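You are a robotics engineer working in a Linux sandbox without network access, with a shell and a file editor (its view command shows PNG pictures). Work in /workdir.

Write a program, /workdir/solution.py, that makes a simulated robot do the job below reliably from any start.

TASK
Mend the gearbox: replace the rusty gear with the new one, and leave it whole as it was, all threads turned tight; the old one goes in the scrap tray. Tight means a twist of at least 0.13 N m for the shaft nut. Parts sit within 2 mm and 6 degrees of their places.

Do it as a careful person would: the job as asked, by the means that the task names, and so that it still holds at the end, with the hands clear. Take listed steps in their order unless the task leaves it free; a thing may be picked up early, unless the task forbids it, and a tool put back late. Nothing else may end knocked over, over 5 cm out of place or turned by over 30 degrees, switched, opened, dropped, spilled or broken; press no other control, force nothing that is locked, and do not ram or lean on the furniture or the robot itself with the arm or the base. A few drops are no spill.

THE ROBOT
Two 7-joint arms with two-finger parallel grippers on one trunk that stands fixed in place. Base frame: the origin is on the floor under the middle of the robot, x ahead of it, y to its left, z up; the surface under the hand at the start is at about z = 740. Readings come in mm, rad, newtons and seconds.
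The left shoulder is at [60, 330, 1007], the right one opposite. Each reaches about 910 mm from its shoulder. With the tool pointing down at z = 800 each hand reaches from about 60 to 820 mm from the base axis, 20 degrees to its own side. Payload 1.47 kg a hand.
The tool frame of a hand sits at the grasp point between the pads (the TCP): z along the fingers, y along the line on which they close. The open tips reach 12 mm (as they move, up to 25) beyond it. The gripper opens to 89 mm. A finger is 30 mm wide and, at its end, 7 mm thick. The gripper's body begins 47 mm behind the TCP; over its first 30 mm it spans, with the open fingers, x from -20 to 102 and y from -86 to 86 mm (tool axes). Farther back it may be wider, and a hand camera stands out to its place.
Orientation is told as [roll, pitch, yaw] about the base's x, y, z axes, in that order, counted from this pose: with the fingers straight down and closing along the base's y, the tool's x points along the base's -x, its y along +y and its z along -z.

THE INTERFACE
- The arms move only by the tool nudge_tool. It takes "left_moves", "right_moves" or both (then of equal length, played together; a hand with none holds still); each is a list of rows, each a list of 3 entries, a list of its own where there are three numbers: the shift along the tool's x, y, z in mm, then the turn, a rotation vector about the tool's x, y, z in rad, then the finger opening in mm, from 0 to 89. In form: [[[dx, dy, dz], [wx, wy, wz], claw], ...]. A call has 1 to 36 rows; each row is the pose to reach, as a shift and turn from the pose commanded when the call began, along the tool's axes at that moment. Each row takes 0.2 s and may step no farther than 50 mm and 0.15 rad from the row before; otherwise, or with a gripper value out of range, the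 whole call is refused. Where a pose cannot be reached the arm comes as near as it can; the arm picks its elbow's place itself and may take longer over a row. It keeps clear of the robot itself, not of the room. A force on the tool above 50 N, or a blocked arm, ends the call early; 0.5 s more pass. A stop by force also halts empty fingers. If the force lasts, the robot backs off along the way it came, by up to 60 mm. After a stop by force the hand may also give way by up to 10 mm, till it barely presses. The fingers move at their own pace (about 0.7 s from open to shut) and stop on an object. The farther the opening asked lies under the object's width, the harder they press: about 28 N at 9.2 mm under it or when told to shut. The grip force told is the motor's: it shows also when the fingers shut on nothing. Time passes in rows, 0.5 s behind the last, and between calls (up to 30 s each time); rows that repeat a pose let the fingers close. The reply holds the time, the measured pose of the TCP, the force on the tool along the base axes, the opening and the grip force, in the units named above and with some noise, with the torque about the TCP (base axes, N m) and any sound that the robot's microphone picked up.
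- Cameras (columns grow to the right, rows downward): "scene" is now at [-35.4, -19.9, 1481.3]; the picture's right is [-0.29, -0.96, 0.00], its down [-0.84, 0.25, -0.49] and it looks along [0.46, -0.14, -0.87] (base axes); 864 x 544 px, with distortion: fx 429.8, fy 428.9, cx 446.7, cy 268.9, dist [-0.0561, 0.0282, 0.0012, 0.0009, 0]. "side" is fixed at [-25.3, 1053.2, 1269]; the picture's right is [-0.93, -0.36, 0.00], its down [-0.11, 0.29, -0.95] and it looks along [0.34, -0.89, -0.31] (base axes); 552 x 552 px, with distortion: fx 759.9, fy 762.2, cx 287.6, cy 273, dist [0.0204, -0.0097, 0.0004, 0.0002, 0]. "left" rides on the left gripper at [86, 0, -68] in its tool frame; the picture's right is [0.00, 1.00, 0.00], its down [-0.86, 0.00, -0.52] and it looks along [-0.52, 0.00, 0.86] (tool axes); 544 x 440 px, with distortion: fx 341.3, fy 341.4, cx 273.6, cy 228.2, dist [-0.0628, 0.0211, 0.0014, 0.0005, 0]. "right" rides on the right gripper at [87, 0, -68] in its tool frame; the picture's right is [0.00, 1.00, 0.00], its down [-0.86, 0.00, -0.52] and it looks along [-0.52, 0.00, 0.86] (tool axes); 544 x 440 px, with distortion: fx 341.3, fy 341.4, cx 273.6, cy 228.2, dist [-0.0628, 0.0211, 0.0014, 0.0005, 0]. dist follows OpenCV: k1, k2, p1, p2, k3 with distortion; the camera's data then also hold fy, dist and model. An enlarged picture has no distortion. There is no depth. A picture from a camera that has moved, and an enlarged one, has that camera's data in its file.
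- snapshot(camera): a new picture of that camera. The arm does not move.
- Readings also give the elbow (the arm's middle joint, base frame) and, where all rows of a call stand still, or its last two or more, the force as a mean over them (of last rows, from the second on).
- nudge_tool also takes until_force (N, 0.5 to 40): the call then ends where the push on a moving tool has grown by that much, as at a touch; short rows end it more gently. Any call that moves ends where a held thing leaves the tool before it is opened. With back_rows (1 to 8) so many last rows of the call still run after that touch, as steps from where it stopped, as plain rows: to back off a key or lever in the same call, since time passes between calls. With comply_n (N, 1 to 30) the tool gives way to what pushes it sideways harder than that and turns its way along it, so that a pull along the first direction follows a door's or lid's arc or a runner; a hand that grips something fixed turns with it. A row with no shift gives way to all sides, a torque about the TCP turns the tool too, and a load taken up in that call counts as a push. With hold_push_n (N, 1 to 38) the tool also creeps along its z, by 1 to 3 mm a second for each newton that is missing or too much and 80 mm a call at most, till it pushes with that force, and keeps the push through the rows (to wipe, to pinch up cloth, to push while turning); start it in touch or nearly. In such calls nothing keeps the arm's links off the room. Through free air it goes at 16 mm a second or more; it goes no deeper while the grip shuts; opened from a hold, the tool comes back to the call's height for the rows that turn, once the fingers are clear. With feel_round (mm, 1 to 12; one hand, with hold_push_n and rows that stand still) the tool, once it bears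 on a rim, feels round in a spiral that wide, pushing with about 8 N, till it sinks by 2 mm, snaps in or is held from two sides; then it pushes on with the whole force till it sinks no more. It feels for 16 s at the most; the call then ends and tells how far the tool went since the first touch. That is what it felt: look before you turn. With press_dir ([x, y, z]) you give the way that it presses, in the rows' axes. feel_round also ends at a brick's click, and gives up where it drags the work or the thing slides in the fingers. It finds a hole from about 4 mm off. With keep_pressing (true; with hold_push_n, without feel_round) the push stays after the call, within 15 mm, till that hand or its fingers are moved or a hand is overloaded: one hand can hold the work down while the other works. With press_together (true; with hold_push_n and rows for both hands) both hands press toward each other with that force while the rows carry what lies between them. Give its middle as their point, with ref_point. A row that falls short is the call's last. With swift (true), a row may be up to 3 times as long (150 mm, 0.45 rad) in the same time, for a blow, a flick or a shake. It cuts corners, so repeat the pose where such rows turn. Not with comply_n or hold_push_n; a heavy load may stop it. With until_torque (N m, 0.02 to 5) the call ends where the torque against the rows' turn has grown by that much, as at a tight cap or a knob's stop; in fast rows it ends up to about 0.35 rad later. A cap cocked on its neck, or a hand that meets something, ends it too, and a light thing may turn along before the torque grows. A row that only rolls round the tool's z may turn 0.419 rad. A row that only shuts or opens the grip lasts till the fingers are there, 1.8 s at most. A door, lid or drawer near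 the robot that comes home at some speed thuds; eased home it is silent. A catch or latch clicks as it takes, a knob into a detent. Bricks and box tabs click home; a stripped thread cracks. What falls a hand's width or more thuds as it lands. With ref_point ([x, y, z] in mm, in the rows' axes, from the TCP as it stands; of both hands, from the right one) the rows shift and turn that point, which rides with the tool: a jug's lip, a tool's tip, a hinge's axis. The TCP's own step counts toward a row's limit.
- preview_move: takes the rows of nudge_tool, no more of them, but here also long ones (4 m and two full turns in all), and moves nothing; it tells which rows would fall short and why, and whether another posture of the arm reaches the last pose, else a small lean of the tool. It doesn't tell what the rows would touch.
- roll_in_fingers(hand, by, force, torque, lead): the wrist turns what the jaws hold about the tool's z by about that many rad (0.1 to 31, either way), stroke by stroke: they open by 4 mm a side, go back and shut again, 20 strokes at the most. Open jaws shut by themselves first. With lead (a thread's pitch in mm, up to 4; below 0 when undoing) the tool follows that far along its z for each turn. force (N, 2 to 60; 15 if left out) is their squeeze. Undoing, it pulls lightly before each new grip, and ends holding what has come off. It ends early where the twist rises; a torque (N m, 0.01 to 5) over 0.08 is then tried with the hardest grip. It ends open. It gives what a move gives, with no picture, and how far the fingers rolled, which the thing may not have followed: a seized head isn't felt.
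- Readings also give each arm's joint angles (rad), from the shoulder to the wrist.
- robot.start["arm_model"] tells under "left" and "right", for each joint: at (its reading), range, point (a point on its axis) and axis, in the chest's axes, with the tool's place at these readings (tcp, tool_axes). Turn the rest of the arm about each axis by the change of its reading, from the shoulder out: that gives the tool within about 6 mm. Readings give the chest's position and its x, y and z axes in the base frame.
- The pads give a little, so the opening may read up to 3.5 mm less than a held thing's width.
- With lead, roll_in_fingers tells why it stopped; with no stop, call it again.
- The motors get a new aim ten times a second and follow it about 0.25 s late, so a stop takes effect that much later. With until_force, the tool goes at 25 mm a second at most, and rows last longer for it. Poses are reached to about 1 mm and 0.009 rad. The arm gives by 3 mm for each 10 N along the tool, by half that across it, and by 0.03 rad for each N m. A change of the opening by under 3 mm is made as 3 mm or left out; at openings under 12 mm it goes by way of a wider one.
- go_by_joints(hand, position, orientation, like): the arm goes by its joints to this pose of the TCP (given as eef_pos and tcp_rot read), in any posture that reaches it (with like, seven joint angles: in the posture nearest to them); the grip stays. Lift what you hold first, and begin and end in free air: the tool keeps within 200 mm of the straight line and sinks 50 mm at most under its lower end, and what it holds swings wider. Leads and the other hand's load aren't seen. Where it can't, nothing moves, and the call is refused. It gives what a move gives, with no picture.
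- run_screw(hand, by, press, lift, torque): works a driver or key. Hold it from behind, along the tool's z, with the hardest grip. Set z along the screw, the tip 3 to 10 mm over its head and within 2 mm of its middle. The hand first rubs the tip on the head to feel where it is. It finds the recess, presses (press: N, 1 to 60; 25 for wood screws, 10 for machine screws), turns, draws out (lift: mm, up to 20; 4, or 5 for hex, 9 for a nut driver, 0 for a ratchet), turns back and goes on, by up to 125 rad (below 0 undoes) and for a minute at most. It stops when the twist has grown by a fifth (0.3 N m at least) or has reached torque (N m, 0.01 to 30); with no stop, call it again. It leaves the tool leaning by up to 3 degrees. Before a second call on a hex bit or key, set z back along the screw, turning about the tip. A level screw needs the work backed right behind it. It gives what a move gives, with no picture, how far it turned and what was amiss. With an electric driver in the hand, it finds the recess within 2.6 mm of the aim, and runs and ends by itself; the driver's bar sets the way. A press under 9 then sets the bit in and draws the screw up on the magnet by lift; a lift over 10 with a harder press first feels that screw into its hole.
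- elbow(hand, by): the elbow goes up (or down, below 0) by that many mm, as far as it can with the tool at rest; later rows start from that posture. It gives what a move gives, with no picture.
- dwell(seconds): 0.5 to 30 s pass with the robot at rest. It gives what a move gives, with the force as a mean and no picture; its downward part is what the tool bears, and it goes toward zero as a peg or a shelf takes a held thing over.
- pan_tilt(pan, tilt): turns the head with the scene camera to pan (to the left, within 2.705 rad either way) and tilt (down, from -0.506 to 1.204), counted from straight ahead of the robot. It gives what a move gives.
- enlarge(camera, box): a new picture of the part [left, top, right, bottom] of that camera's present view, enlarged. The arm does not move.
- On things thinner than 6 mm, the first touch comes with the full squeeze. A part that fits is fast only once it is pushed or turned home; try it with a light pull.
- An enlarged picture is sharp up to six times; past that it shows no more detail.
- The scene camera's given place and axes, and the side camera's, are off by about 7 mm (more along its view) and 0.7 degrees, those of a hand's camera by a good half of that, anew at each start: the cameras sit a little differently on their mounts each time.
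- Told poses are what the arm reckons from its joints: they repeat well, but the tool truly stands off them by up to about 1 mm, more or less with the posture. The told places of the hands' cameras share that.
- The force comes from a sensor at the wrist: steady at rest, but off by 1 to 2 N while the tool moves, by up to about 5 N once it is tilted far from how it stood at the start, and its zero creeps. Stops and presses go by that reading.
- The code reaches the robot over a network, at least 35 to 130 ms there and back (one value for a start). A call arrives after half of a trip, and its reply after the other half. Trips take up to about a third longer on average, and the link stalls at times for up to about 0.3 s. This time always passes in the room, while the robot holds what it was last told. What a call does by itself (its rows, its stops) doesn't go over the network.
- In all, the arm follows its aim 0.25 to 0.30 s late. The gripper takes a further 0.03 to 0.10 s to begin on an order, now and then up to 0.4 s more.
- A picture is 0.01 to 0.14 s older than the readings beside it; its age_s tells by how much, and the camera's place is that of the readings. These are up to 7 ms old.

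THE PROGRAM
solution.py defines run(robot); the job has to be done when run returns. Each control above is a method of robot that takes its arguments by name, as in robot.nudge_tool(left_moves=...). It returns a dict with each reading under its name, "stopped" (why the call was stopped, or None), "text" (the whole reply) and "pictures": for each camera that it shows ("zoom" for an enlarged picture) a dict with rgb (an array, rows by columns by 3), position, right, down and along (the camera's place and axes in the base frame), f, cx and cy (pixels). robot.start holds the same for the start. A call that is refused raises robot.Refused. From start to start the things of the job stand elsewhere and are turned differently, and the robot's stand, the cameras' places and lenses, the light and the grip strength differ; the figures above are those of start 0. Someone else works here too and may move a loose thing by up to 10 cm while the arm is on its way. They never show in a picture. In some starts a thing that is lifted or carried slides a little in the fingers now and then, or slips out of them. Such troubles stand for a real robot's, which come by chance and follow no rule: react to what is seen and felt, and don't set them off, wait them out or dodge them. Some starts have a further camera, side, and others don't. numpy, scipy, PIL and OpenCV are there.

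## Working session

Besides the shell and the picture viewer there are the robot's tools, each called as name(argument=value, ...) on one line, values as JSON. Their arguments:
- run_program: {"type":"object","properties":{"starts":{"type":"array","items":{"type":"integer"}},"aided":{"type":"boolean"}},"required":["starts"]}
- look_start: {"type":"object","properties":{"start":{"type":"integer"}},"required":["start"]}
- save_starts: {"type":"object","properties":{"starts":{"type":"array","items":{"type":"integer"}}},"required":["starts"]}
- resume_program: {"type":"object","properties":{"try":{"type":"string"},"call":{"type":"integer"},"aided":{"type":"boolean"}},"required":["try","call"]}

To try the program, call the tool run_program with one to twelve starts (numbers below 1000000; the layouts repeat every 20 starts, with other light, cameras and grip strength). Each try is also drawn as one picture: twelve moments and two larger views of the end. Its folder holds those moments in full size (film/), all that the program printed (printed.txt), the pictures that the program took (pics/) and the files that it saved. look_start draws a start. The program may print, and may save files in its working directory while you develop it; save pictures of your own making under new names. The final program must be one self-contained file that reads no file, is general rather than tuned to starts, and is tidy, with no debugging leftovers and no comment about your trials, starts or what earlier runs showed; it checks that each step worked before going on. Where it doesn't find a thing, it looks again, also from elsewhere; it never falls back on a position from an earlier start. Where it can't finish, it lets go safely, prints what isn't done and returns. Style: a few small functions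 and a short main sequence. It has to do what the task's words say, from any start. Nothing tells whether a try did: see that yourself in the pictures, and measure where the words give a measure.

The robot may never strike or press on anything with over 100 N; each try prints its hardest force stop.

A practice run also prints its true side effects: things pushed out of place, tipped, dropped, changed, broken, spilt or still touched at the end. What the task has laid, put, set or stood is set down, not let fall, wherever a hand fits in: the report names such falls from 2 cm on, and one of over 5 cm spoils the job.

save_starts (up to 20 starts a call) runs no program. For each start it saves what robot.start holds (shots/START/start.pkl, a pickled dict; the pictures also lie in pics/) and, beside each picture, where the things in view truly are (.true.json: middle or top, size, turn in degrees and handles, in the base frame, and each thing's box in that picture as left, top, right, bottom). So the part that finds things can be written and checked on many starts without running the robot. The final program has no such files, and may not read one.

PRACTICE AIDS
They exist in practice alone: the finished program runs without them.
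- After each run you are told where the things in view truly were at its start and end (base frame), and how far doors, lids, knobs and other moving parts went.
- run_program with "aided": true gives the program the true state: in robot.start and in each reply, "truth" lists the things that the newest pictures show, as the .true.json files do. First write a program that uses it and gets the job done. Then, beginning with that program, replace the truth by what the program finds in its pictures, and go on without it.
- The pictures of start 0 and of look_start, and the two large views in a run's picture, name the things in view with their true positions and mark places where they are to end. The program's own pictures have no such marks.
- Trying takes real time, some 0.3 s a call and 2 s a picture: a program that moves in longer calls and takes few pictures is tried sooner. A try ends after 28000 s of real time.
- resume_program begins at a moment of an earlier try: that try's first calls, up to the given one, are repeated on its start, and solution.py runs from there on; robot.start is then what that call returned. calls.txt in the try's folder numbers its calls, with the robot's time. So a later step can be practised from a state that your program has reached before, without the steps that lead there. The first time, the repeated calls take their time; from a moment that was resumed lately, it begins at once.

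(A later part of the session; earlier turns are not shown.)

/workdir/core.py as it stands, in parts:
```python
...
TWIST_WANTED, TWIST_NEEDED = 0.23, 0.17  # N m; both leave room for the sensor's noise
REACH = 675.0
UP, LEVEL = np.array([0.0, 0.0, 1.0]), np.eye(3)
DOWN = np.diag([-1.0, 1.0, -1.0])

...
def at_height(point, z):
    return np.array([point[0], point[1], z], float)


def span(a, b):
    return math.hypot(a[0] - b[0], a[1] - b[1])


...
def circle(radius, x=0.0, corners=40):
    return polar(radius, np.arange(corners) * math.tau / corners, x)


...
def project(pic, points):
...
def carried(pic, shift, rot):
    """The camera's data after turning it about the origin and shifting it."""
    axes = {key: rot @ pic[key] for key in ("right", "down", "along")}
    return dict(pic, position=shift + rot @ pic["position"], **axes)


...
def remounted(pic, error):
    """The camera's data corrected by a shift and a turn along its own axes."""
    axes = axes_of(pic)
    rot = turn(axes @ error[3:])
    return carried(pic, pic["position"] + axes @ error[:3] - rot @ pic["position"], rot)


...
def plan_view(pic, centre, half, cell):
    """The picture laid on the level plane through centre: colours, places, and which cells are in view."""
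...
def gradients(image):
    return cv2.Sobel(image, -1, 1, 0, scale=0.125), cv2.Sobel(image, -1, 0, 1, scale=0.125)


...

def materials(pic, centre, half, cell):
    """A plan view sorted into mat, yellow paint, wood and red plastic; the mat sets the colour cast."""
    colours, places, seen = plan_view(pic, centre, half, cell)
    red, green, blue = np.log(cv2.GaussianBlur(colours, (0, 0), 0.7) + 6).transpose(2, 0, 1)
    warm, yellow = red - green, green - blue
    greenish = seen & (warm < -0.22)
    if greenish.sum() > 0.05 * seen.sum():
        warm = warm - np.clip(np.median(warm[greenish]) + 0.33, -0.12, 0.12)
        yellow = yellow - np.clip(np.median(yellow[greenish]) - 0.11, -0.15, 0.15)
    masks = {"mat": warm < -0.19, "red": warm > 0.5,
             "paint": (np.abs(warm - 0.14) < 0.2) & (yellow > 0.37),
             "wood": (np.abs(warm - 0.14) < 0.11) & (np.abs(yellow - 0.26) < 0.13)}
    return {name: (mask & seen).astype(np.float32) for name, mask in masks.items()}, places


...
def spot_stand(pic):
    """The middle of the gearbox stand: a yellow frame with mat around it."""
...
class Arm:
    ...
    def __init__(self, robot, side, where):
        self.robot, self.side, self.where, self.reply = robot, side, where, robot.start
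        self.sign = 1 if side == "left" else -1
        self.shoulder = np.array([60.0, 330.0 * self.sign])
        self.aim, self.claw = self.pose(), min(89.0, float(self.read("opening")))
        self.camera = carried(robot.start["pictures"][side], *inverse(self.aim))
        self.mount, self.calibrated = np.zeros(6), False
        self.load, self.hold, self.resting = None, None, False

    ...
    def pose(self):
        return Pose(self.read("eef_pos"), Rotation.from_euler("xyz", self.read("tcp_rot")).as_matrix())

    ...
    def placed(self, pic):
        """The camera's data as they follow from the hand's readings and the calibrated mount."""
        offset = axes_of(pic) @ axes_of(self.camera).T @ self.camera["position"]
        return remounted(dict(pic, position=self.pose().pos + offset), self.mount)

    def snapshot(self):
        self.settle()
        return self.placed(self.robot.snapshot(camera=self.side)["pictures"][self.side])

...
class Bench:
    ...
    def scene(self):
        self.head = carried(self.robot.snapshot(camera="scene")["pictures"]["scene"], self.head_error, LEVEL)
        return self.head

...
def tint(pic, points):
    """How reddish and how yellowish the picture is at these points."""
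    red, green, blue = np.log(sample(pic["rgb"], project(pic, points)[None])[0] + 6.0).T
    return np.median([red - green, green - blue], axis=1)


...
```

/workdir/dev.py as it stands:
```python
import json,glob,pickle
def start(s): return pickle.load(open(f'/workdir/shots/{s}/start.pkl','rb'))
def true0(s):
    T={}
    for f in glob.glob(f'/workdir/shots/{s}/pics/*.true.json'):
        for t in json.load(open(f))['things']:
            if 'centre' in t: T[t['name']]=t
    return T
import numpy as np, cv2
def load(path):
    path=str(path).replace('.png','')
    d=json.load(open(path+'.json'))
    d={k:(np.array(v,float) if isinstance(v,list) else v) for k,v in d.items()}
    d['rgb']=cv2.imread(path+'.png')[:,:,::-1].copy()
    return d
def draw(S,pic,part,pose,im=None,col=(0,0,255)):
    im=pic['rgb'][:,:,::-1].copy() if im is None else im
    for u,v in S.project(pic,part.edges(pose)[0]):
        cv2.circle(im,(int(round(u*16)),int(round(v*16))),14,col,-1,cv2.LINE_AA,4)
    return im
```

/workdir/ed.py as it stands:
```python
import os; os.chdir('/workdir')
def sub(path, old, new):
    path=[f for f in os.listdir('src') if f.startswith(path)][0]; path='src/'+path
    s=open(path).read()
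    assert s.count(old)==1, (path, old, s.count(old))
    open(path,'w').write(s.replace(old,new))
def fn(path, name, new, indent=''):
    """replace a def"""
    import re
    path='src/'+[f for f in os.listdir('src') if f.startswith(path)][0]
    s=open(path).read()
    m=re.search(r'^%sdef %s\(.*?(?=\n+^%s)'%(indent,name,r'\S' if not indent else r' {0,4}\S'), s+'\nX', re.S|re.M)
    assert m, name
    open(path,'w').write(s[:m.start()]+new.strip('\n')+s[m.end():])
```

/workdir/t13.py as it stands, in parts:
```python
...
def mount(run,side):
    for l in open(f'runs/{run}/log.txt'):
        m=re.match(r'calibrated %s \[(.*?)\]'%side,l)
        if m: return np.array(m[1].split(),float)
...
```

View /workdir/mine/b2_scene.png

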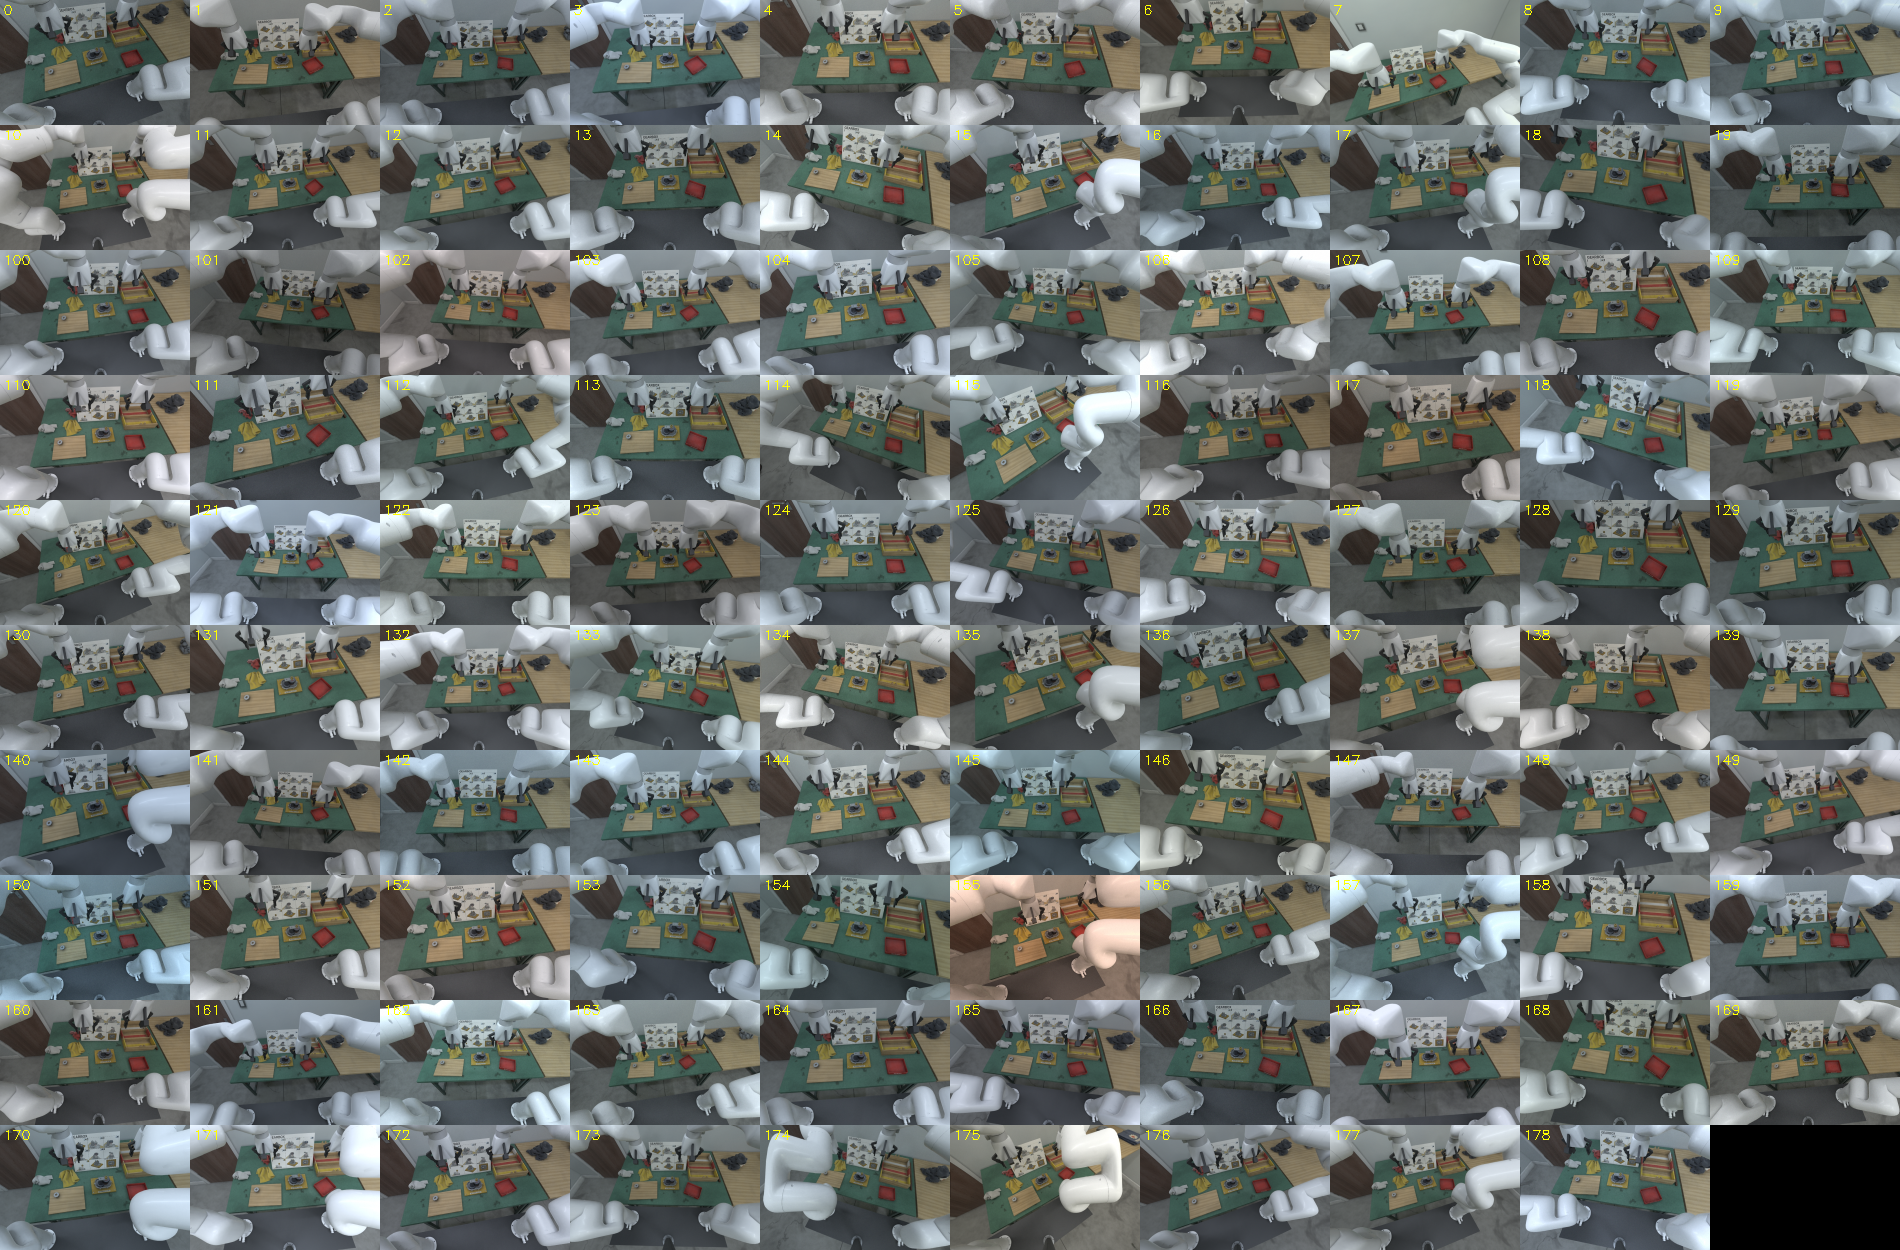

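View /workdir/mine/b2_right.png

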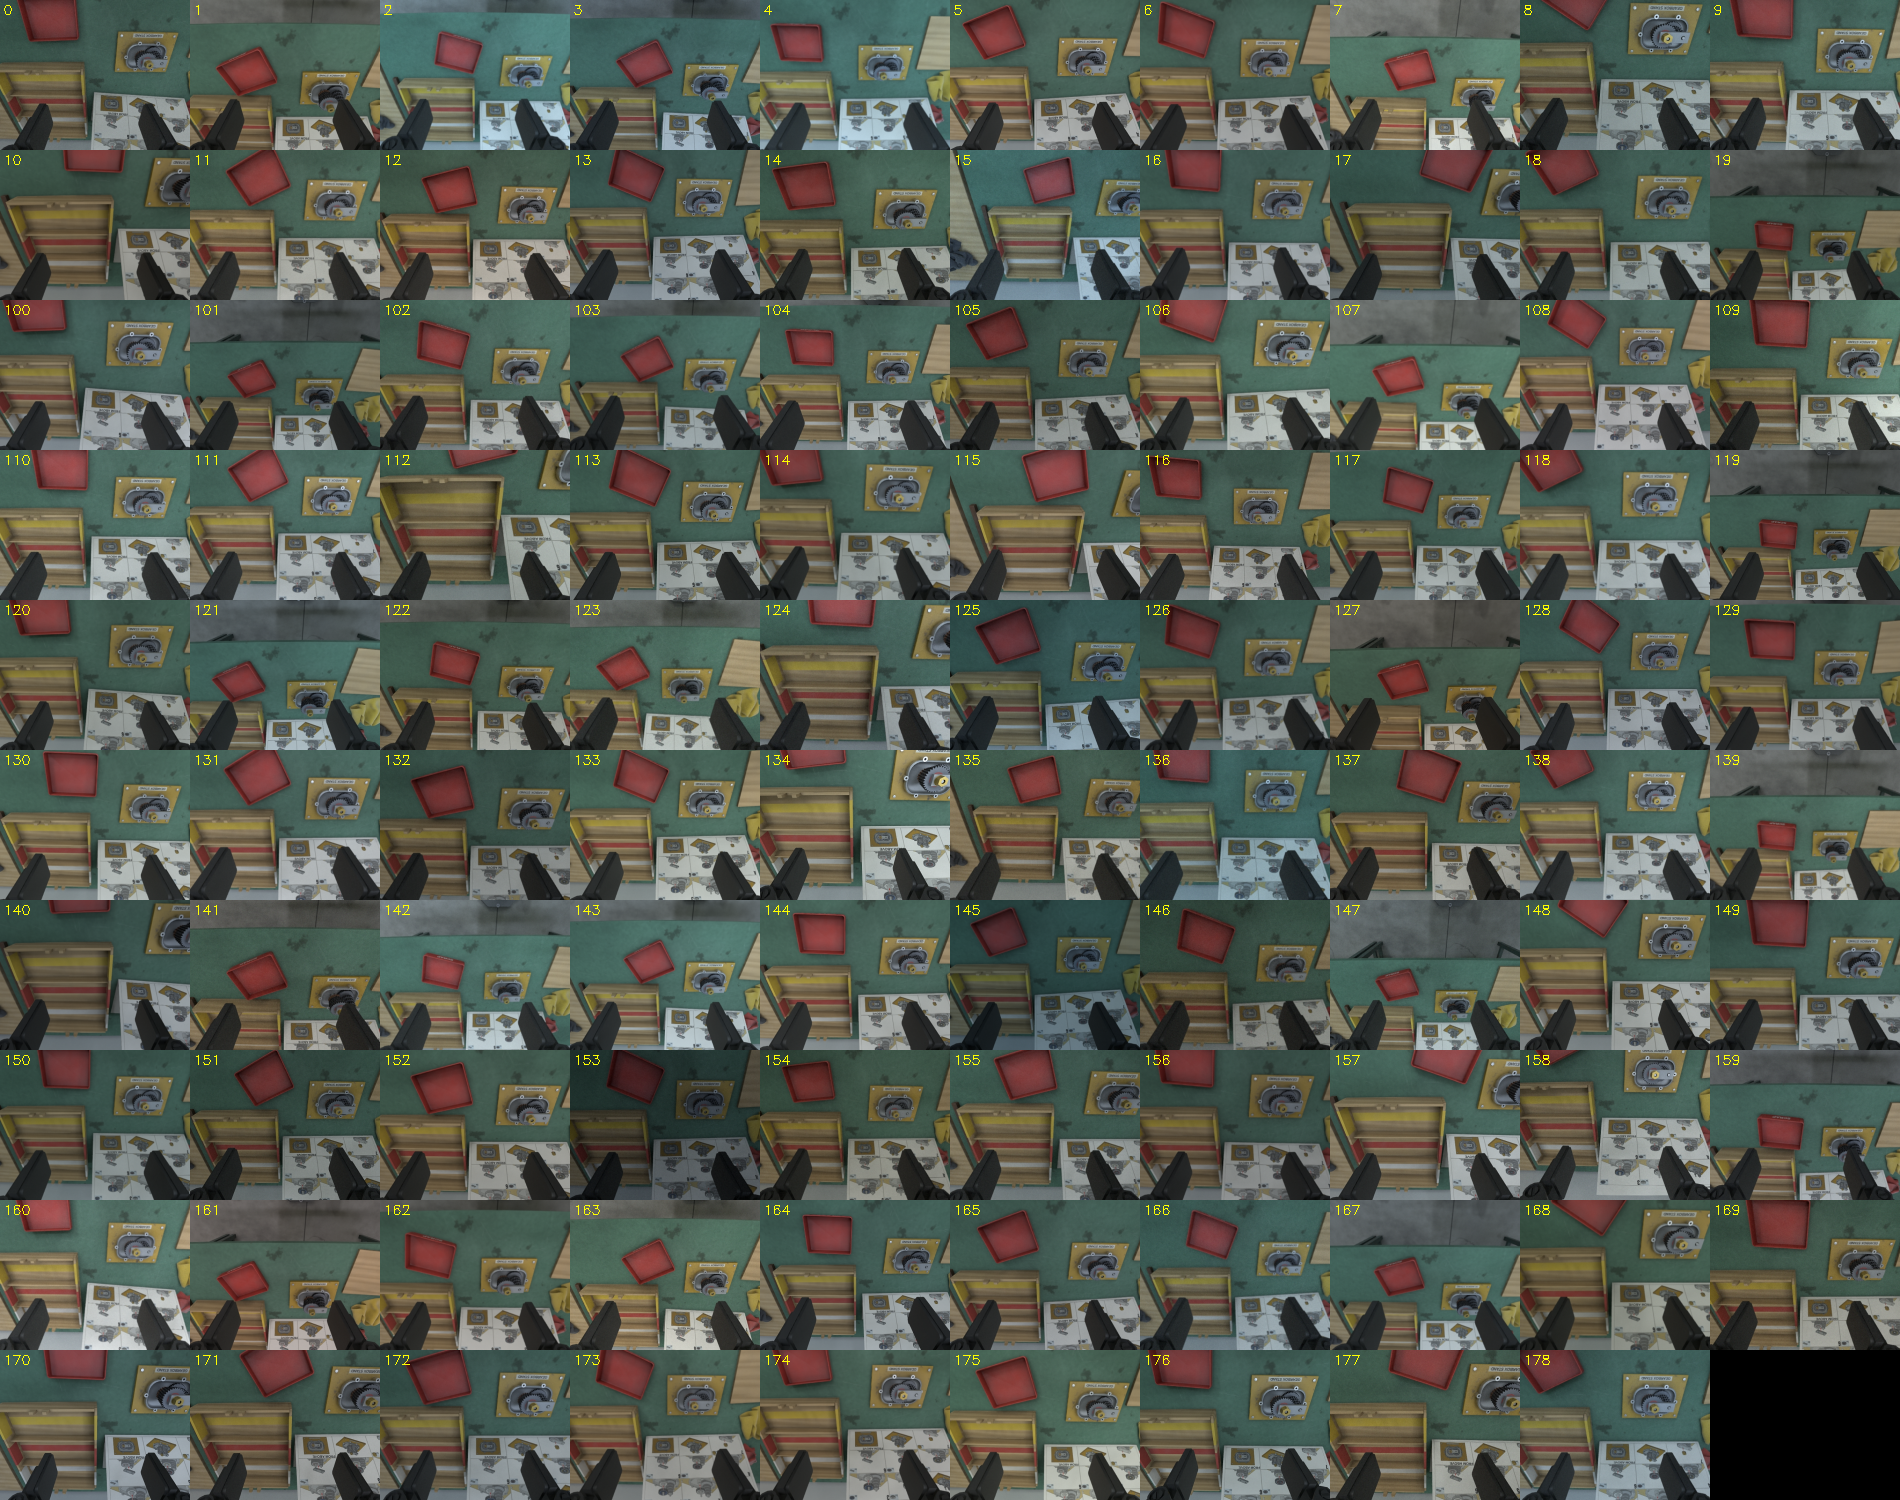

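```bash
cd /workdir && sed -n 75,167p src/c_vision.py; cat > t21.py <<'E'
import core as S, numpy as np, cv2, os
from dev import *
ids=sorted(map(int,os.listdir('shots')))
def wb(pic):
    c = cv2.blur(pic["rgb"].astype(np.float32), (5, 5)).reshape(-1, 3)
    warm = np.log((c[:, 0]+12) / (c[:, 1]+12))
    mat = warm < np.percentile(warm, 2) + 0.08
    return np.median(c[mat], axis=0), mat.mean()
np.set_printoptions(precision=2,suppress=True,linewidth=200)
T=true0(0); print({k:(v['centre'],v.get('size')) for k,v in T.items()})
for cam in ('scene','left','right'):
    R=[]
    for i in ids:
        p=start(i)['pictures'][cam]; m,f=wb(p); R.append([*m,f,np.log(m[0]/m[1]),np.log(m[1]/m[2])])
    R=np.array(R); print(cam); print(np.percentile(R,[0,2,10,50,90,98,100],axis=0)); print([ids[k] for k in np.argsort(R[:,3])[:5]])
E
python3 t21.py
```

```text
def match(pic, part, centre, reach, rots, rises, keep=5, cell=0.5):
    """The likeliest poses of a part whose middle is within reach of centre, among the given turns and rises."""
    cell = max(cell, 0.8 * np.linalg.norm(centre - pic["position"]) / pic["f"])
    colours, places, seen = plan_view(pic, centre, reach + part.radius + 12, cell)
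    size = fft.next_fast_len(len(colours))
    spectrum = fft.fft2(edge_field(colours, seen), (size, size))
    near = np.abs(places - centre).max(-1) <= reach
    found = []
    for rise in rises:
        middle = along_ray(pic, centre, centre[2] + rise)
        for rot in rots:
            top = rot[:, 2] * part.height / 2
            pose = Pose(middle + top, rot)
            points, tangents = part.seen(pic, pose).edges(pose)
            flat = along_ray(pic, points, centre[2])
            ways = along_ray(pic, points + 0.1 * tangents, centre[2]) - flat
            cells = np.rint((flat - centre)[:, :2] / cell).astype(int) % size
            stencil = np.zeros((size, size), np.complex64)
            np.add.at(stencil, tuple(cells.T), np.exp(2j * np.arctan2(ways[:, 1], ways[:, 0])) / len(cells))
            scores = fft.ifft2(spectrum * fft.fft2(stencil).conj()).real[:len(near), :len(near)] * near
            best = np.unravel_index(scores.argmax(), scores.shape)
            found.append(Sight(along_ray(pic, places[best], middle[2]) + top, rot, float(scores[best])))
    return sorted(found, key=lambda sight: -sight.score)[:keep]


def with_gradients(pic):
    gx, gy = gradients(cv2.GaussianBlur(pic["rgb"].astype(np.float32), (0, 0), 1.0))
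    return dict(pic, gx=gx, gy=gy, noise=float(np.percentile(np.linalg.norm(gx, axis=-1), 40)))


def nearest_edges(pic, points, tangents, reach):
    """For each model point: the picture's edge near it, its normal, its weight, and pixels per mm."""
    pixels = project(pic, points)
    ways = project(pic, points + 0.1 * tangents) - pixels
    ways /= np.linalg.norm(ways, axis=1, keepdims=True) + 1e-9
    normals = ways[:, ::-1] * [1, -1]
    scale = pic["f"] / np.linalg.norm(points.mean(0) - pic["position"])
    steps = np.linspace(-1, 1, 25)
    stride = max(2.5, reach * scale)
    lines = pixels[:, None] + normals[:, None] * stride * steps[:, None]
    slope = np.stack([sample(pic["gx"], lines), sample(pic["gy"], lines)], -1)
    across, aslant = (np.linalg.norm(np.einsum("nkcd,nd->nkc", slope, axis), axis=-1) for axis in (normals, ways))
    before, here, after = across[:, :-2], across[:, 1:-1], across[:, 2:]
    strength = np.maximum(here - 1.4 * aslant[:, 1:-1], 0) * (here >= before) * (here > after)
    best = np.arange(len(points)), (np.sqrt(strength) * np.exp(-steps[1:-1] ** 2)).argmax(1)
    fraction = 0.5 * (after[best] - before[best]) / np.maximum(2 * here[best] - before[best] - after[best], 1e-3)
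    offset = stride * (steps[1:-1][best[1]] + np.clip(fraction, -0.5, 0.5) * (steps[1] - steps[0]))
    weight = np.clip(strength[best] / (2 * pic["noise"] + 0.3) - 1, 0, 1)
    return pixels + normals * offset[:, None], normals, weight, scale


def fit_edges(scene, spread, reaches=(1.5, 1.0, 0.7, 0.5, 0.5)):
    """Fits the parameters x of scene(x), a list of (picture, points, tangents), to the pictures' edges.

    Each parameter is expected within its spread of 0. Gives x and each picture's share of matched points.
    """
    spread = np.asarray(spread, float)
    x = np.zeros(len(spread))
    for reach in reaches:
        edges = [nearest_edges(*view, reach) for view in scene(x * spread)]

        def misses(trial):
            return [((project(pic, points) - aims) * normals).sum(1) / max(scale, 4.0)
                    for (pic, points, _), (aims, normals, _, scale) in zip(scene(trial * spread), edges)]

        miss = np.concatenate(misses(x))
        slopes = np.column_stack([np.concatenate(misses(x + 1e-3 * axis)) - miss for axis in np.eye(len(x))]) / 1e-3
        step = np.zeros(len(x))
        for _ in range(4):
            weight = np.concatenate([edge[2] for edge in edges]) / (1 + ((miss + slopes @ step) / (0.25 * reach)) ** 2)
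            pull = slopes.T * weight / 0.3 ** 2
            step = -np.linalg.solve(pull @ slopes + np.eye(len(x)), pull @ miss + x)
        x = x + step
    return x * spread, [float(np.mean(edge[2] * (np.abs(miss) < 0.25))) for edge, miss in zip(edges, misses(x))]


def shifted(pose, x):
    return Pose(pose.pos + x[:3], turn(x[3:6]) @ pose.rot)


def refine(pics, part, pose, rise=4.0, tilt=0.1):
    views = [(pic, part.seen(pic, pose)) for pic in pics]
    x, shares = fit_edges(lambda x: [(pic, *seen.edges(shifted(pose, x))) for pic, seen in views],
                          [5.0, 5.0, rise, tilt, tilt, 0.2])
    return Sight(*shifted(pose, x), float(np.mean(shares)))


def find(pic, part, guess, reach, rots=None, rises=(0.0,), **leeway):
    """The best fit of a part within reach of a guessed pose."""
    guesses = match(pic, part, part.middle(guess), reach, rots or part.spins(guess.rot), rises)
    return max((refine([pic], part, guess, **leeway) for guess in guesses), key=lambda sight: sight.score)


{'new gear': ([369.0, 278.0, 766.0], [43.0, 43.0, 13.0]), 'blue-ringed gear': ([415.0, -131.0, 799.0], [48.0, 48.0, 13.0]), 'yellow-ringed gear': ([415.0, -131.0, 812.0], [53.0, 53.0, 13.0]), 'red-ringed gear': ([415.0, -131.0, 825.0], [58.0, 58.0, 13.0]), 'bridge plate': ([415.0, -110.0, 836.0], [72.0, 26.0, 9.0]), 'shaft nut': ([415.0, -131.0, 848.0], [23.0, 23.0, 15.0]), 'rusty gear': ([415.0, -131.0, 786.0], [43.0, 43.0, 13.0]), 'scrap tray': ([299.0, -418.0, 757.0], [160.0, 130.0, 35.0]), 'gearbox case': ([415.0, -110.0, 796.0], [200.0, 150.0, 113.0]), 'spare gear board': ([329.0, 198.0, 752.0], [280.0, 200.0, 25.0]), 'yellow wiping cloth': ([544.0, 191.0, 756.0], None)}
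scene
[[ 50.    70.08  60.76   0.06  -0.51   0.03]
 [ 54.18  77.25  67.77   0.07  -0.45   0.04]
 [ 54.68  81.12  71.67   0.08  -0.41   0.07]
 [ 61.5   88.56  79.5    0.12  -0.36   0.11]
 [ 70.9  100.64  90.2    0.17  -0.32   0.15]
 [ 72.6  106.04  98.06   0.18  -0.28   0.19]
 [ 76.64 107.48 101.76   0.2   -0.15   0.26]]
[161, 121, 141, 107, 102]
left
[[ 47.88  70.96  63.12   0.25  -0.46   0.03]
 [ 49.43  72.98  64.9    0.26  -0.42   0.04]
 [ 55.72  79.94  72.42   0.3   -0.39   0.07]
 [ 65.54  92.7   82.94   0.34  -0.35   0.11]
 [ 74.72 104.38  96.2    0.39  -0.32   0.14]
 [ 85.25 115.34 103.96   0.4   -0.31   0.15]
 [ 86.36 119.92 106.92   0.41  -0.29   0.15]]
[167, 127, 7, 107, 101]
right
[[ 31.52  48.4   44.88   0.2   -0.52   0.02]
 [ 47.73  69.2   61.07   0.24  -0.48   0.03]
 [ 54.94  79.83  68.12   0.27  -0.41   0.07]
 [ 63.58  90.18  80.88   0.33  -0.35   0.1 ]
 [ 74.14 104.03  94.71   0.38  -0.31   0.15]
 [ 81.09 114.71 102.49   0.4   -0.28   0.17]
 [ 87.8  117.28 112.6    0.43   0.01   0.31]]
[112, 147, 158, 134, 8]
```

```bash
cd /workdir && cp -r src src_bak19 && cat > e1.py <<'E'
from ed import *
fn('d','materials','''def white_balance(pic):
    """The gains that give the mat, the least reddish thing in a wide picture, its known colour."""
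    colours = cv2.blur(pic["rgb"].astype(np.float32), (5, 5)).reshape(-1, 3)
    warm = np.log((colours[:, 0] + 12) / (colours[:, 1] + 12))
    return np.float32(MAT_COLOUR / np.median(colours[warm < np.percentile(warm, 2) + 0.08], axis=0))


def materials(pic, centre, half, cell):
    """A plan view sorted into mat, yellow paint, wood and red plastic."""
    colours, places, seen = plan_view(pic, centre, half, cell)
    red, green, blue = np.log(cv2.GaussianBlur(colours, (0, 0), 0.7) + 6).transpose(2, 0, 1)
    warm, yellow = red - green, green - blue
    masks = {"mat": warm < -0.19, "red": warm > 0.5,
             "paint": (np.abs(warm - 0.14) < 0.2) & (yellow > 0.37),
             "wood": (np.abs(warm - 0.14) < 0.11) & (np.abs(yellow - 0.26) < 0.13)}
    return {name: (mask & seen).astype(np.float32) for name, mask in masks.items()}, places
''')
sub('a','REACH = 675.0\n','REACH = 675.0\nMAT_COLOUR = np.array([63.0, 90.0, 81.0])\n')
sub('e','''        self.mount, self.calibrated = np.zeros(6), False
''','''        self.gains, self.mount, self.calibrated = white_balance(self.camera), np.zeros(6), False
''')
sub('e','''        """The camera's data as they follow from the hand's readings and the calibrated mount."""''','''        """The picture in true colours, its camera placed by the hand's readings and the calibrated mount."""''')
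sub('e','remounted(dict(pic, position=self.pose().pos + offset), self.mount)','remounted(dict(pic, position=self.pose().pos + offset, rgb=pic["rgb"] * self.gains), self.mount)')
sub('f','''        self.head = carried(self.robot.snapshot(camera="scene")["pictures"]["scene"], self.head_error, LEVEL)
''','''        pic = self.robot.snapshot(camera="scene")["pictures"]["scene"]
        self.head = carried(dict(pic, rgb=pic["rgb"] * white_balance(pic)), self.head_error, LEVEL)
''')
E
python3 e1.py && ./mk && cat > t22.py <<'E'
import core as S, numpy as np, cv2, os, sys
from dev import *
from multiprocessing import Pool
ids=sorted(map(int,os.listdir('shots')))
np.set_printoptions(precision=2,suppress=True,linewidth=200)
def inview(p,pts):
    px=S.project(p,pts); return ((px>5)&(px<np.array(p['rgb'].shape[1::-1])-5)).all()
def one(i):
    cv2.setNumThreads(1)
    st=start(i); T=true0(i); out={}
    for cam in ('scene','left','right'):
        p=st['pictures'][cam]; p=dict(p,rgb=p['rgb']*S.white_balance(p))
        c=lambda n:np.array(T[n]['centre']) if n in T else np.array([-999.,0,0])
        pts={'wood':S.at_height(c('spare gear board'),752)+S.circle(50),'red':S.at_height(c('scrap tray'),750)+S.circle(30),
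             'paint':S.at_height(c('gearbox case'),754)+np.array([[x,y,0] for x in np.linspace(-50,0,8) for y in (-88,88)]),
             'new':S.at_height(c('new gear'),772)+S.circle(15)}
        for k,v in pts.items():
            out[cam,k]=S.tint(p,v) if inview(p,v) else np.array([np.nan]*2)
        for k,f,n in (('stand',S.spot_stand,'gearbox case'),('gear',S.spot_new_gear,'new gear'),('tray',S.spot_tray,'scrap tray')):
            r=f(p); r=r.pos if isinstance(r,S.Sight) else r
            out[cam,k]=np.nan if r is None else S.span(r,c(n))
    return out
with Pool(os.cpu_count()) as P: R=P.map(one,ids)
for cam in ('scene','left','right'):
    for k in ('wood','red','paint','new'):
        A=np.array([r[cam,k] for r in R]); 
        if np.isfinite(A).any(): print(cam,k,np.nanpercentile(A,[0,5,15,50,85,95,100],axis=0).T.round(2).tolist())
    for k in ('stand','gear','tray'):
        A=np.array([r[cam,k] for r in R]); print(cam,k,'none:',[i for i,a in zip(ids,A) if np.isnan(a)] if cam=='scene' else np.isnan(A).sum(),'far:',[(i,round(a)) for i,a in zip(ids,A) if a>45])
for i,cam in ((57,'right'),(155,'scene'),(145,'scene'),(150,'scene'),(153,'right'),(145,'right')):
    r=R[ids.index(i)]; print(i,cam,{k[1]:np.round(v,2).tolist() for k,v in r.items() if k[0]==cam})
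E
nproc; time python3 t22.py
```

```text
2
scene wood [[0.08, 0.09, 0.09, 0.1, 0.11, 0.11, 0.12], [0.2, 0.2, 0.21, 0.21, 0.22, 0.22, 0.23]]
scene red [[-0.04, 0.72, 0.74, 0.76, 0.78, 0.8, 0.84], [-0.04, 0.0, 0.01, 0.02, 0.02, 0.03, 0.04]]
scene paint [[-0.19, -0.09, 0.06, 0.13, 0.14, 0.14, 0.15], [0.09, 0.24, 0.43, 0.6, 0.63, 0.65, 0.66]]
scene new [[-0.07, -0.05, -0.04, 0.01, 0.06, 0.09, 0.1], [-0.06, -0.05, -0.04, 0.04, 0.12, 0.19, 0.2]]
scene stand none: [] far: [(7, 1675), (101, 1609), (107, 1655), (119, 1615), (127, 1700), (139, 1629), (167, 1675)]
scene gear none: [7, 107, 174] far: []
scene tray none: [15, 115, 135, 140, 155, 170] far: [(119, 1582), (147, 1592), (158, 1306)]
left wood [[0.07, 0.08, 0.08, 0.09, 0.1, 0.1, 0.12], [0.2, 0.2, 0.2, 0.21, 0.22, 0.22, 0.22]]
left paint [[0.1, 0.11, 0.12, 0.13, 0.13, 0.14, 0.15], [0.55, 0.58, 0.59, 0.63, 0.66, 0.67, 0.7]]
left new [[-0.08, -0.08, -0.07, -0.06, -0.05, -0.0, 0.04], [-0.08, -0.07, -0.07, -0.06, -0.04, 0.03, 0.1]]
left stand none: 1 far: [(7, 1660), (101, 1599), (107, 1670), (119, 1605), (127, 1660), (139, 1605), (167, 1660)]
left gear none: 9 far: []
left tray none: 100 far: []
right red [[0.63, 0.64, 0.65, 0.68, 0.73, 0.75, 0.79], [-0.03, -0.01, -0.01, 0.0, 0.01, 0.02, 0.02]]
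right paint [[-0.12, 0.08, 0.09, 0.1, 0.12, 0.13, 0.16], [0.22, 0.4, 0.45, 0.5, 0.55, 0.59, 0.62]]
right stand none: 12 far: [(7, 1660), (101, 1609), (107, 1660), (119, 1625), (127, 1665), (139, 1600), (167, 1660)]
right gear none: 100 far: []
right tray none: 16 far: [(119, 1581), (147, 1577)]
57 right {'wood': [nan, nan], 'red': [0.6800000071525574, 0.009999999776482582], 'paint': [0.09000000357627869, 0.5600000023841858], 'new': [nan, nan], 'stand': 0.0, 'gear': nan, 'tray': 4.61}
155 scene {'wood': [0.07999999821186066, 0.20999999344348907], 'red': [0.75, 0.019999999552965164], 'paint': [0.11999999731779099, 0.6499999761581421], 'new': [0.03999999910593033, 0.09000000357627869], 'stand': 5.0, 'gear': 9.43, 'tray': nan}
145 scene {'wood': [0.10000000149011612, 0.20999999344348907], 'red': [0.7599999904632568, 0.009999999776482582], 'paint': [0.14000000059604645, 0.6100000143051147], 'new': [0.019999999552965164, 0.07000000029802322], 'stand': 15.0, 'gear': 7.65, 'tray': 3.46}
150 scene {'wood': [0.10999999940395355, 0.20999999344348907], 'red': [0.75, 0.009999999776482582], 'paint': [0.14000000059604645, 0.6000000238418579], 'new': [0.09000000357627869, 0.1899999976158142], 'stand': 15.0, 'gear': 30.02, 'tray': 17.0}
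153 right {'wood': [nan, nan], 'red': [0.7900000214576721, -0.029999999329447746], 'paint': [0.1599999964237213, 0.550000011920929], 'new': [nan, nan], 'stand': 0.0, 'gear': nan, 'tray': 2.15}
145 right {'wood': [nan, nan], 'red': [0.7400000095367432, -0.009999999776482582], 'paint': [0.15000000596046448, 0.5299999713897705], 'new': [nan, nan], 'stand': 5.0, 'gear': nan, 'tray': 5.55}
real	1m0.886s
user	1m48.117s
sys	0m6.376s
```

```bash
cd /workdir && cat > t23.py <<'E'
import core as S, numpy as np, cv2, os, sys
from dev import *
ids=sorted(map(int,os.listdir('shots')))
np.set_printoptions(precision=2,suppress=True,linewidth=200)
for cam in ('scene','left','right'):
    R=[]
    for i in ids:
        st=start(i); p=st['pictures'][cam]; g=S.white_balance(p); im=p['rgb']*g
        b=cv2.blur(im,(9,9)); mat=cv2.erode((np.log((b[...,0]+6)/(b[...,1]+6))<-0.28).astype(np.uint8),np.ones((9,9),np.uint8))>0
        G=im[...,1]; n=np.median(np.abs(G-cv2.GaussianBlur(G,(0,0),1.5))[mat])*1.48
        gr=lambda x:np.hypot(*S.gradients(x))
        a,c=gr(G),gr(cv2.GaussianBlur(G,(0,0),1.5)); ratio=np.percentile(a,99.5)/np.percentile(c,99.5)
        T=true0(i); err=np.nan
        if 'shaft nut' in T and cam!='scene' and 'gearbox case' in T:
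            r=S.spot_stand(dict(p,rgb=im)); err=np.nan if r is None else S.span(r,T['gearbox case']['centre'])
        R.append([n,ratio,g[1],p['f'],err])
    R=np.array(R); print(cam); print(np.nanpercentile(R,[0,2,10,50,90,98,100],axis=0).T)
    for k,name,sg in ((0,'noisy',-1),(1,'blurred',1),(2,'dark',-1),(2,'bright',1),(4,'err',-1)):
        print(name,[(ids[j],round(R[j,k],2)) for j in np.argsort(sg*R[:,k])[:5]])
E
time python3 t23.py | sed 's/np.float64//g'
```

```text
scene
[[  0.82   0.93   1.01   1.31   2.15   2.44   2.57]
 [  1.71   1.77   1.82   1.96   2.16   2.2    2.23]
 [  0.84   0.85   0.89   1.02   1.11   1.17   1.28]
 [339.3  341.48 349.53 395.85 464.8  478.43 482.1 ]
 [   nan    nan    nan    nan    nan    nan    nan]]
noisy [(19, (2.57)), (166, (2.51)), (156, (2.44)), (5, (2.41)), (111, (2.37))]
blurred [(174, (1.71)), (132, (1.77)), (175, (1.77)), (163, (1.78)), (18, (1.78))]
dark [(101, (1.28)), (123, (1.19)), (19, (1.16)), (116, (1.15)), (128, (1.14))]
bright [(162, (0.84)), (106, (0.85)), (121, (0.85)), (171, (0.87)), (122, (0.88))]
err [(141, (nan)), (153, (nan)), (152, (nan)), (151, (nan)), (150, (nan))]
left
[[  0.58   0.69   0.79   1.16   2.04   2.35   2.44]
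 [  1.41   1.5    1.6    1.83   2.06   2.17   2.3 ]
 [  0.75   0.78   0.86   0.97   1.13   1.23   1.27]
 [341.3  341.3  341.3  341.3  341.3  341.3  341.3 ]
 [  0.     0.     0.     5.    11.18  14.3   18.03]]
noisy [(168, (2.44)), (117, (2.39)), (172, (2.35)), (129, (2.34)), (139, (2.19))]
blurred [(163, (1.41)), (141, (1.49)), (160, (1.5)), (120, (1.52)), (162, (1.52))]
dark [(166, (1.27)), (129, (1.25)), (172, (1.23)), (160, (1.23)), (173, (1.21))]
bright [(122, (0.75)), (141, (0.76)), (126, (0.78)), (152, (0.78)), (131, (0.8))]
err [(143, (18.03)), (1, (15.0)), (120, (14.14)), (173, (11.18)), (104, (11.18))]
right
[[  0.66   0.71   0.79   1.19   2.07   2.35   2.97]
 [  1.5    1.51   1.61   1.83   2.14   2.24   2.26]
 [  0.77   0.78   0.87   1.     1.13   1.3    1.86]
 [341.3  341.3  341.3  341.3  341.3  341.3  341.3 ]
 [  0.     0.     0.     7.07  11.18  14.49  18.03]]
noisy [(153, (2.97)), (146, (2.84)), (169, (2.34)), (151, (2.28)), (141, (2.26))]
blurred [(2, (1.5)), (107, (1.51)), (126, (1.51)), (4, (1.52)), (166, (1.55))]
dark [(153, (1.86)), (145, (1.34)), (151, (1.3)), (146, (1.27)), (156, (1.22))]
bright [(7, (0.77)), (2, (0.77)), (107, (0.78)), (142, (0.81)), (160, (0.82))]
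err [(122, (18.03)), (16, (15.0)), (3, (14.14)), (121, (14.14)), (159, (14.14))]
numpy/lib/_nanfunctions_impl.py:1617: RuntimeWarning: All-NaN slice encountered
  return fnb._ureduce(a,

real	0m50.039s
user	0m49.617s
sys	0m0.608s
```

```bash
cd /workdir && python3 - <<'E'
from ed import *
sub('d','"wood": (np.abs(warm - 0.14) < 0.11) & (np.abs(yellow - 0.26) < 0.13)}','"wood": (np.abs(warm - 0.12) < 0.09) & (np.abs(yellow - 0.24) < 0.11)}')
E
./mk; python3 t22.py | grep none
```

```text
scene stand none: [] far: [(7, 1675), (101, 1609), (107, 1655), (119, 1615), (127, 1700), (139, 1629), (167, 1675)]
scene gear none: [7, 107, 174] far: []
scene tray none: [15, 115, 135, 140, 155, 170] far: [(119, 1582), (147, 1592), (158, 1306)]
left stand none: 1 far: [(7, 1660), (101, 1599), (107, 1670), (119, 1605), (127, 1660), (139, 1605), (167, 1660)]
left gear none: 9 far: []
left tray none: 100 far: []
right stand none: 12 far: [(7, 1660), (101, 1609), (107, 1660), (119, 1625), (127, 1665), (139, 1600), (167, 1660)]
right gear none: 100 far: []
right tray none: 16 far: [(119, 1581), (147, 1577)]
```

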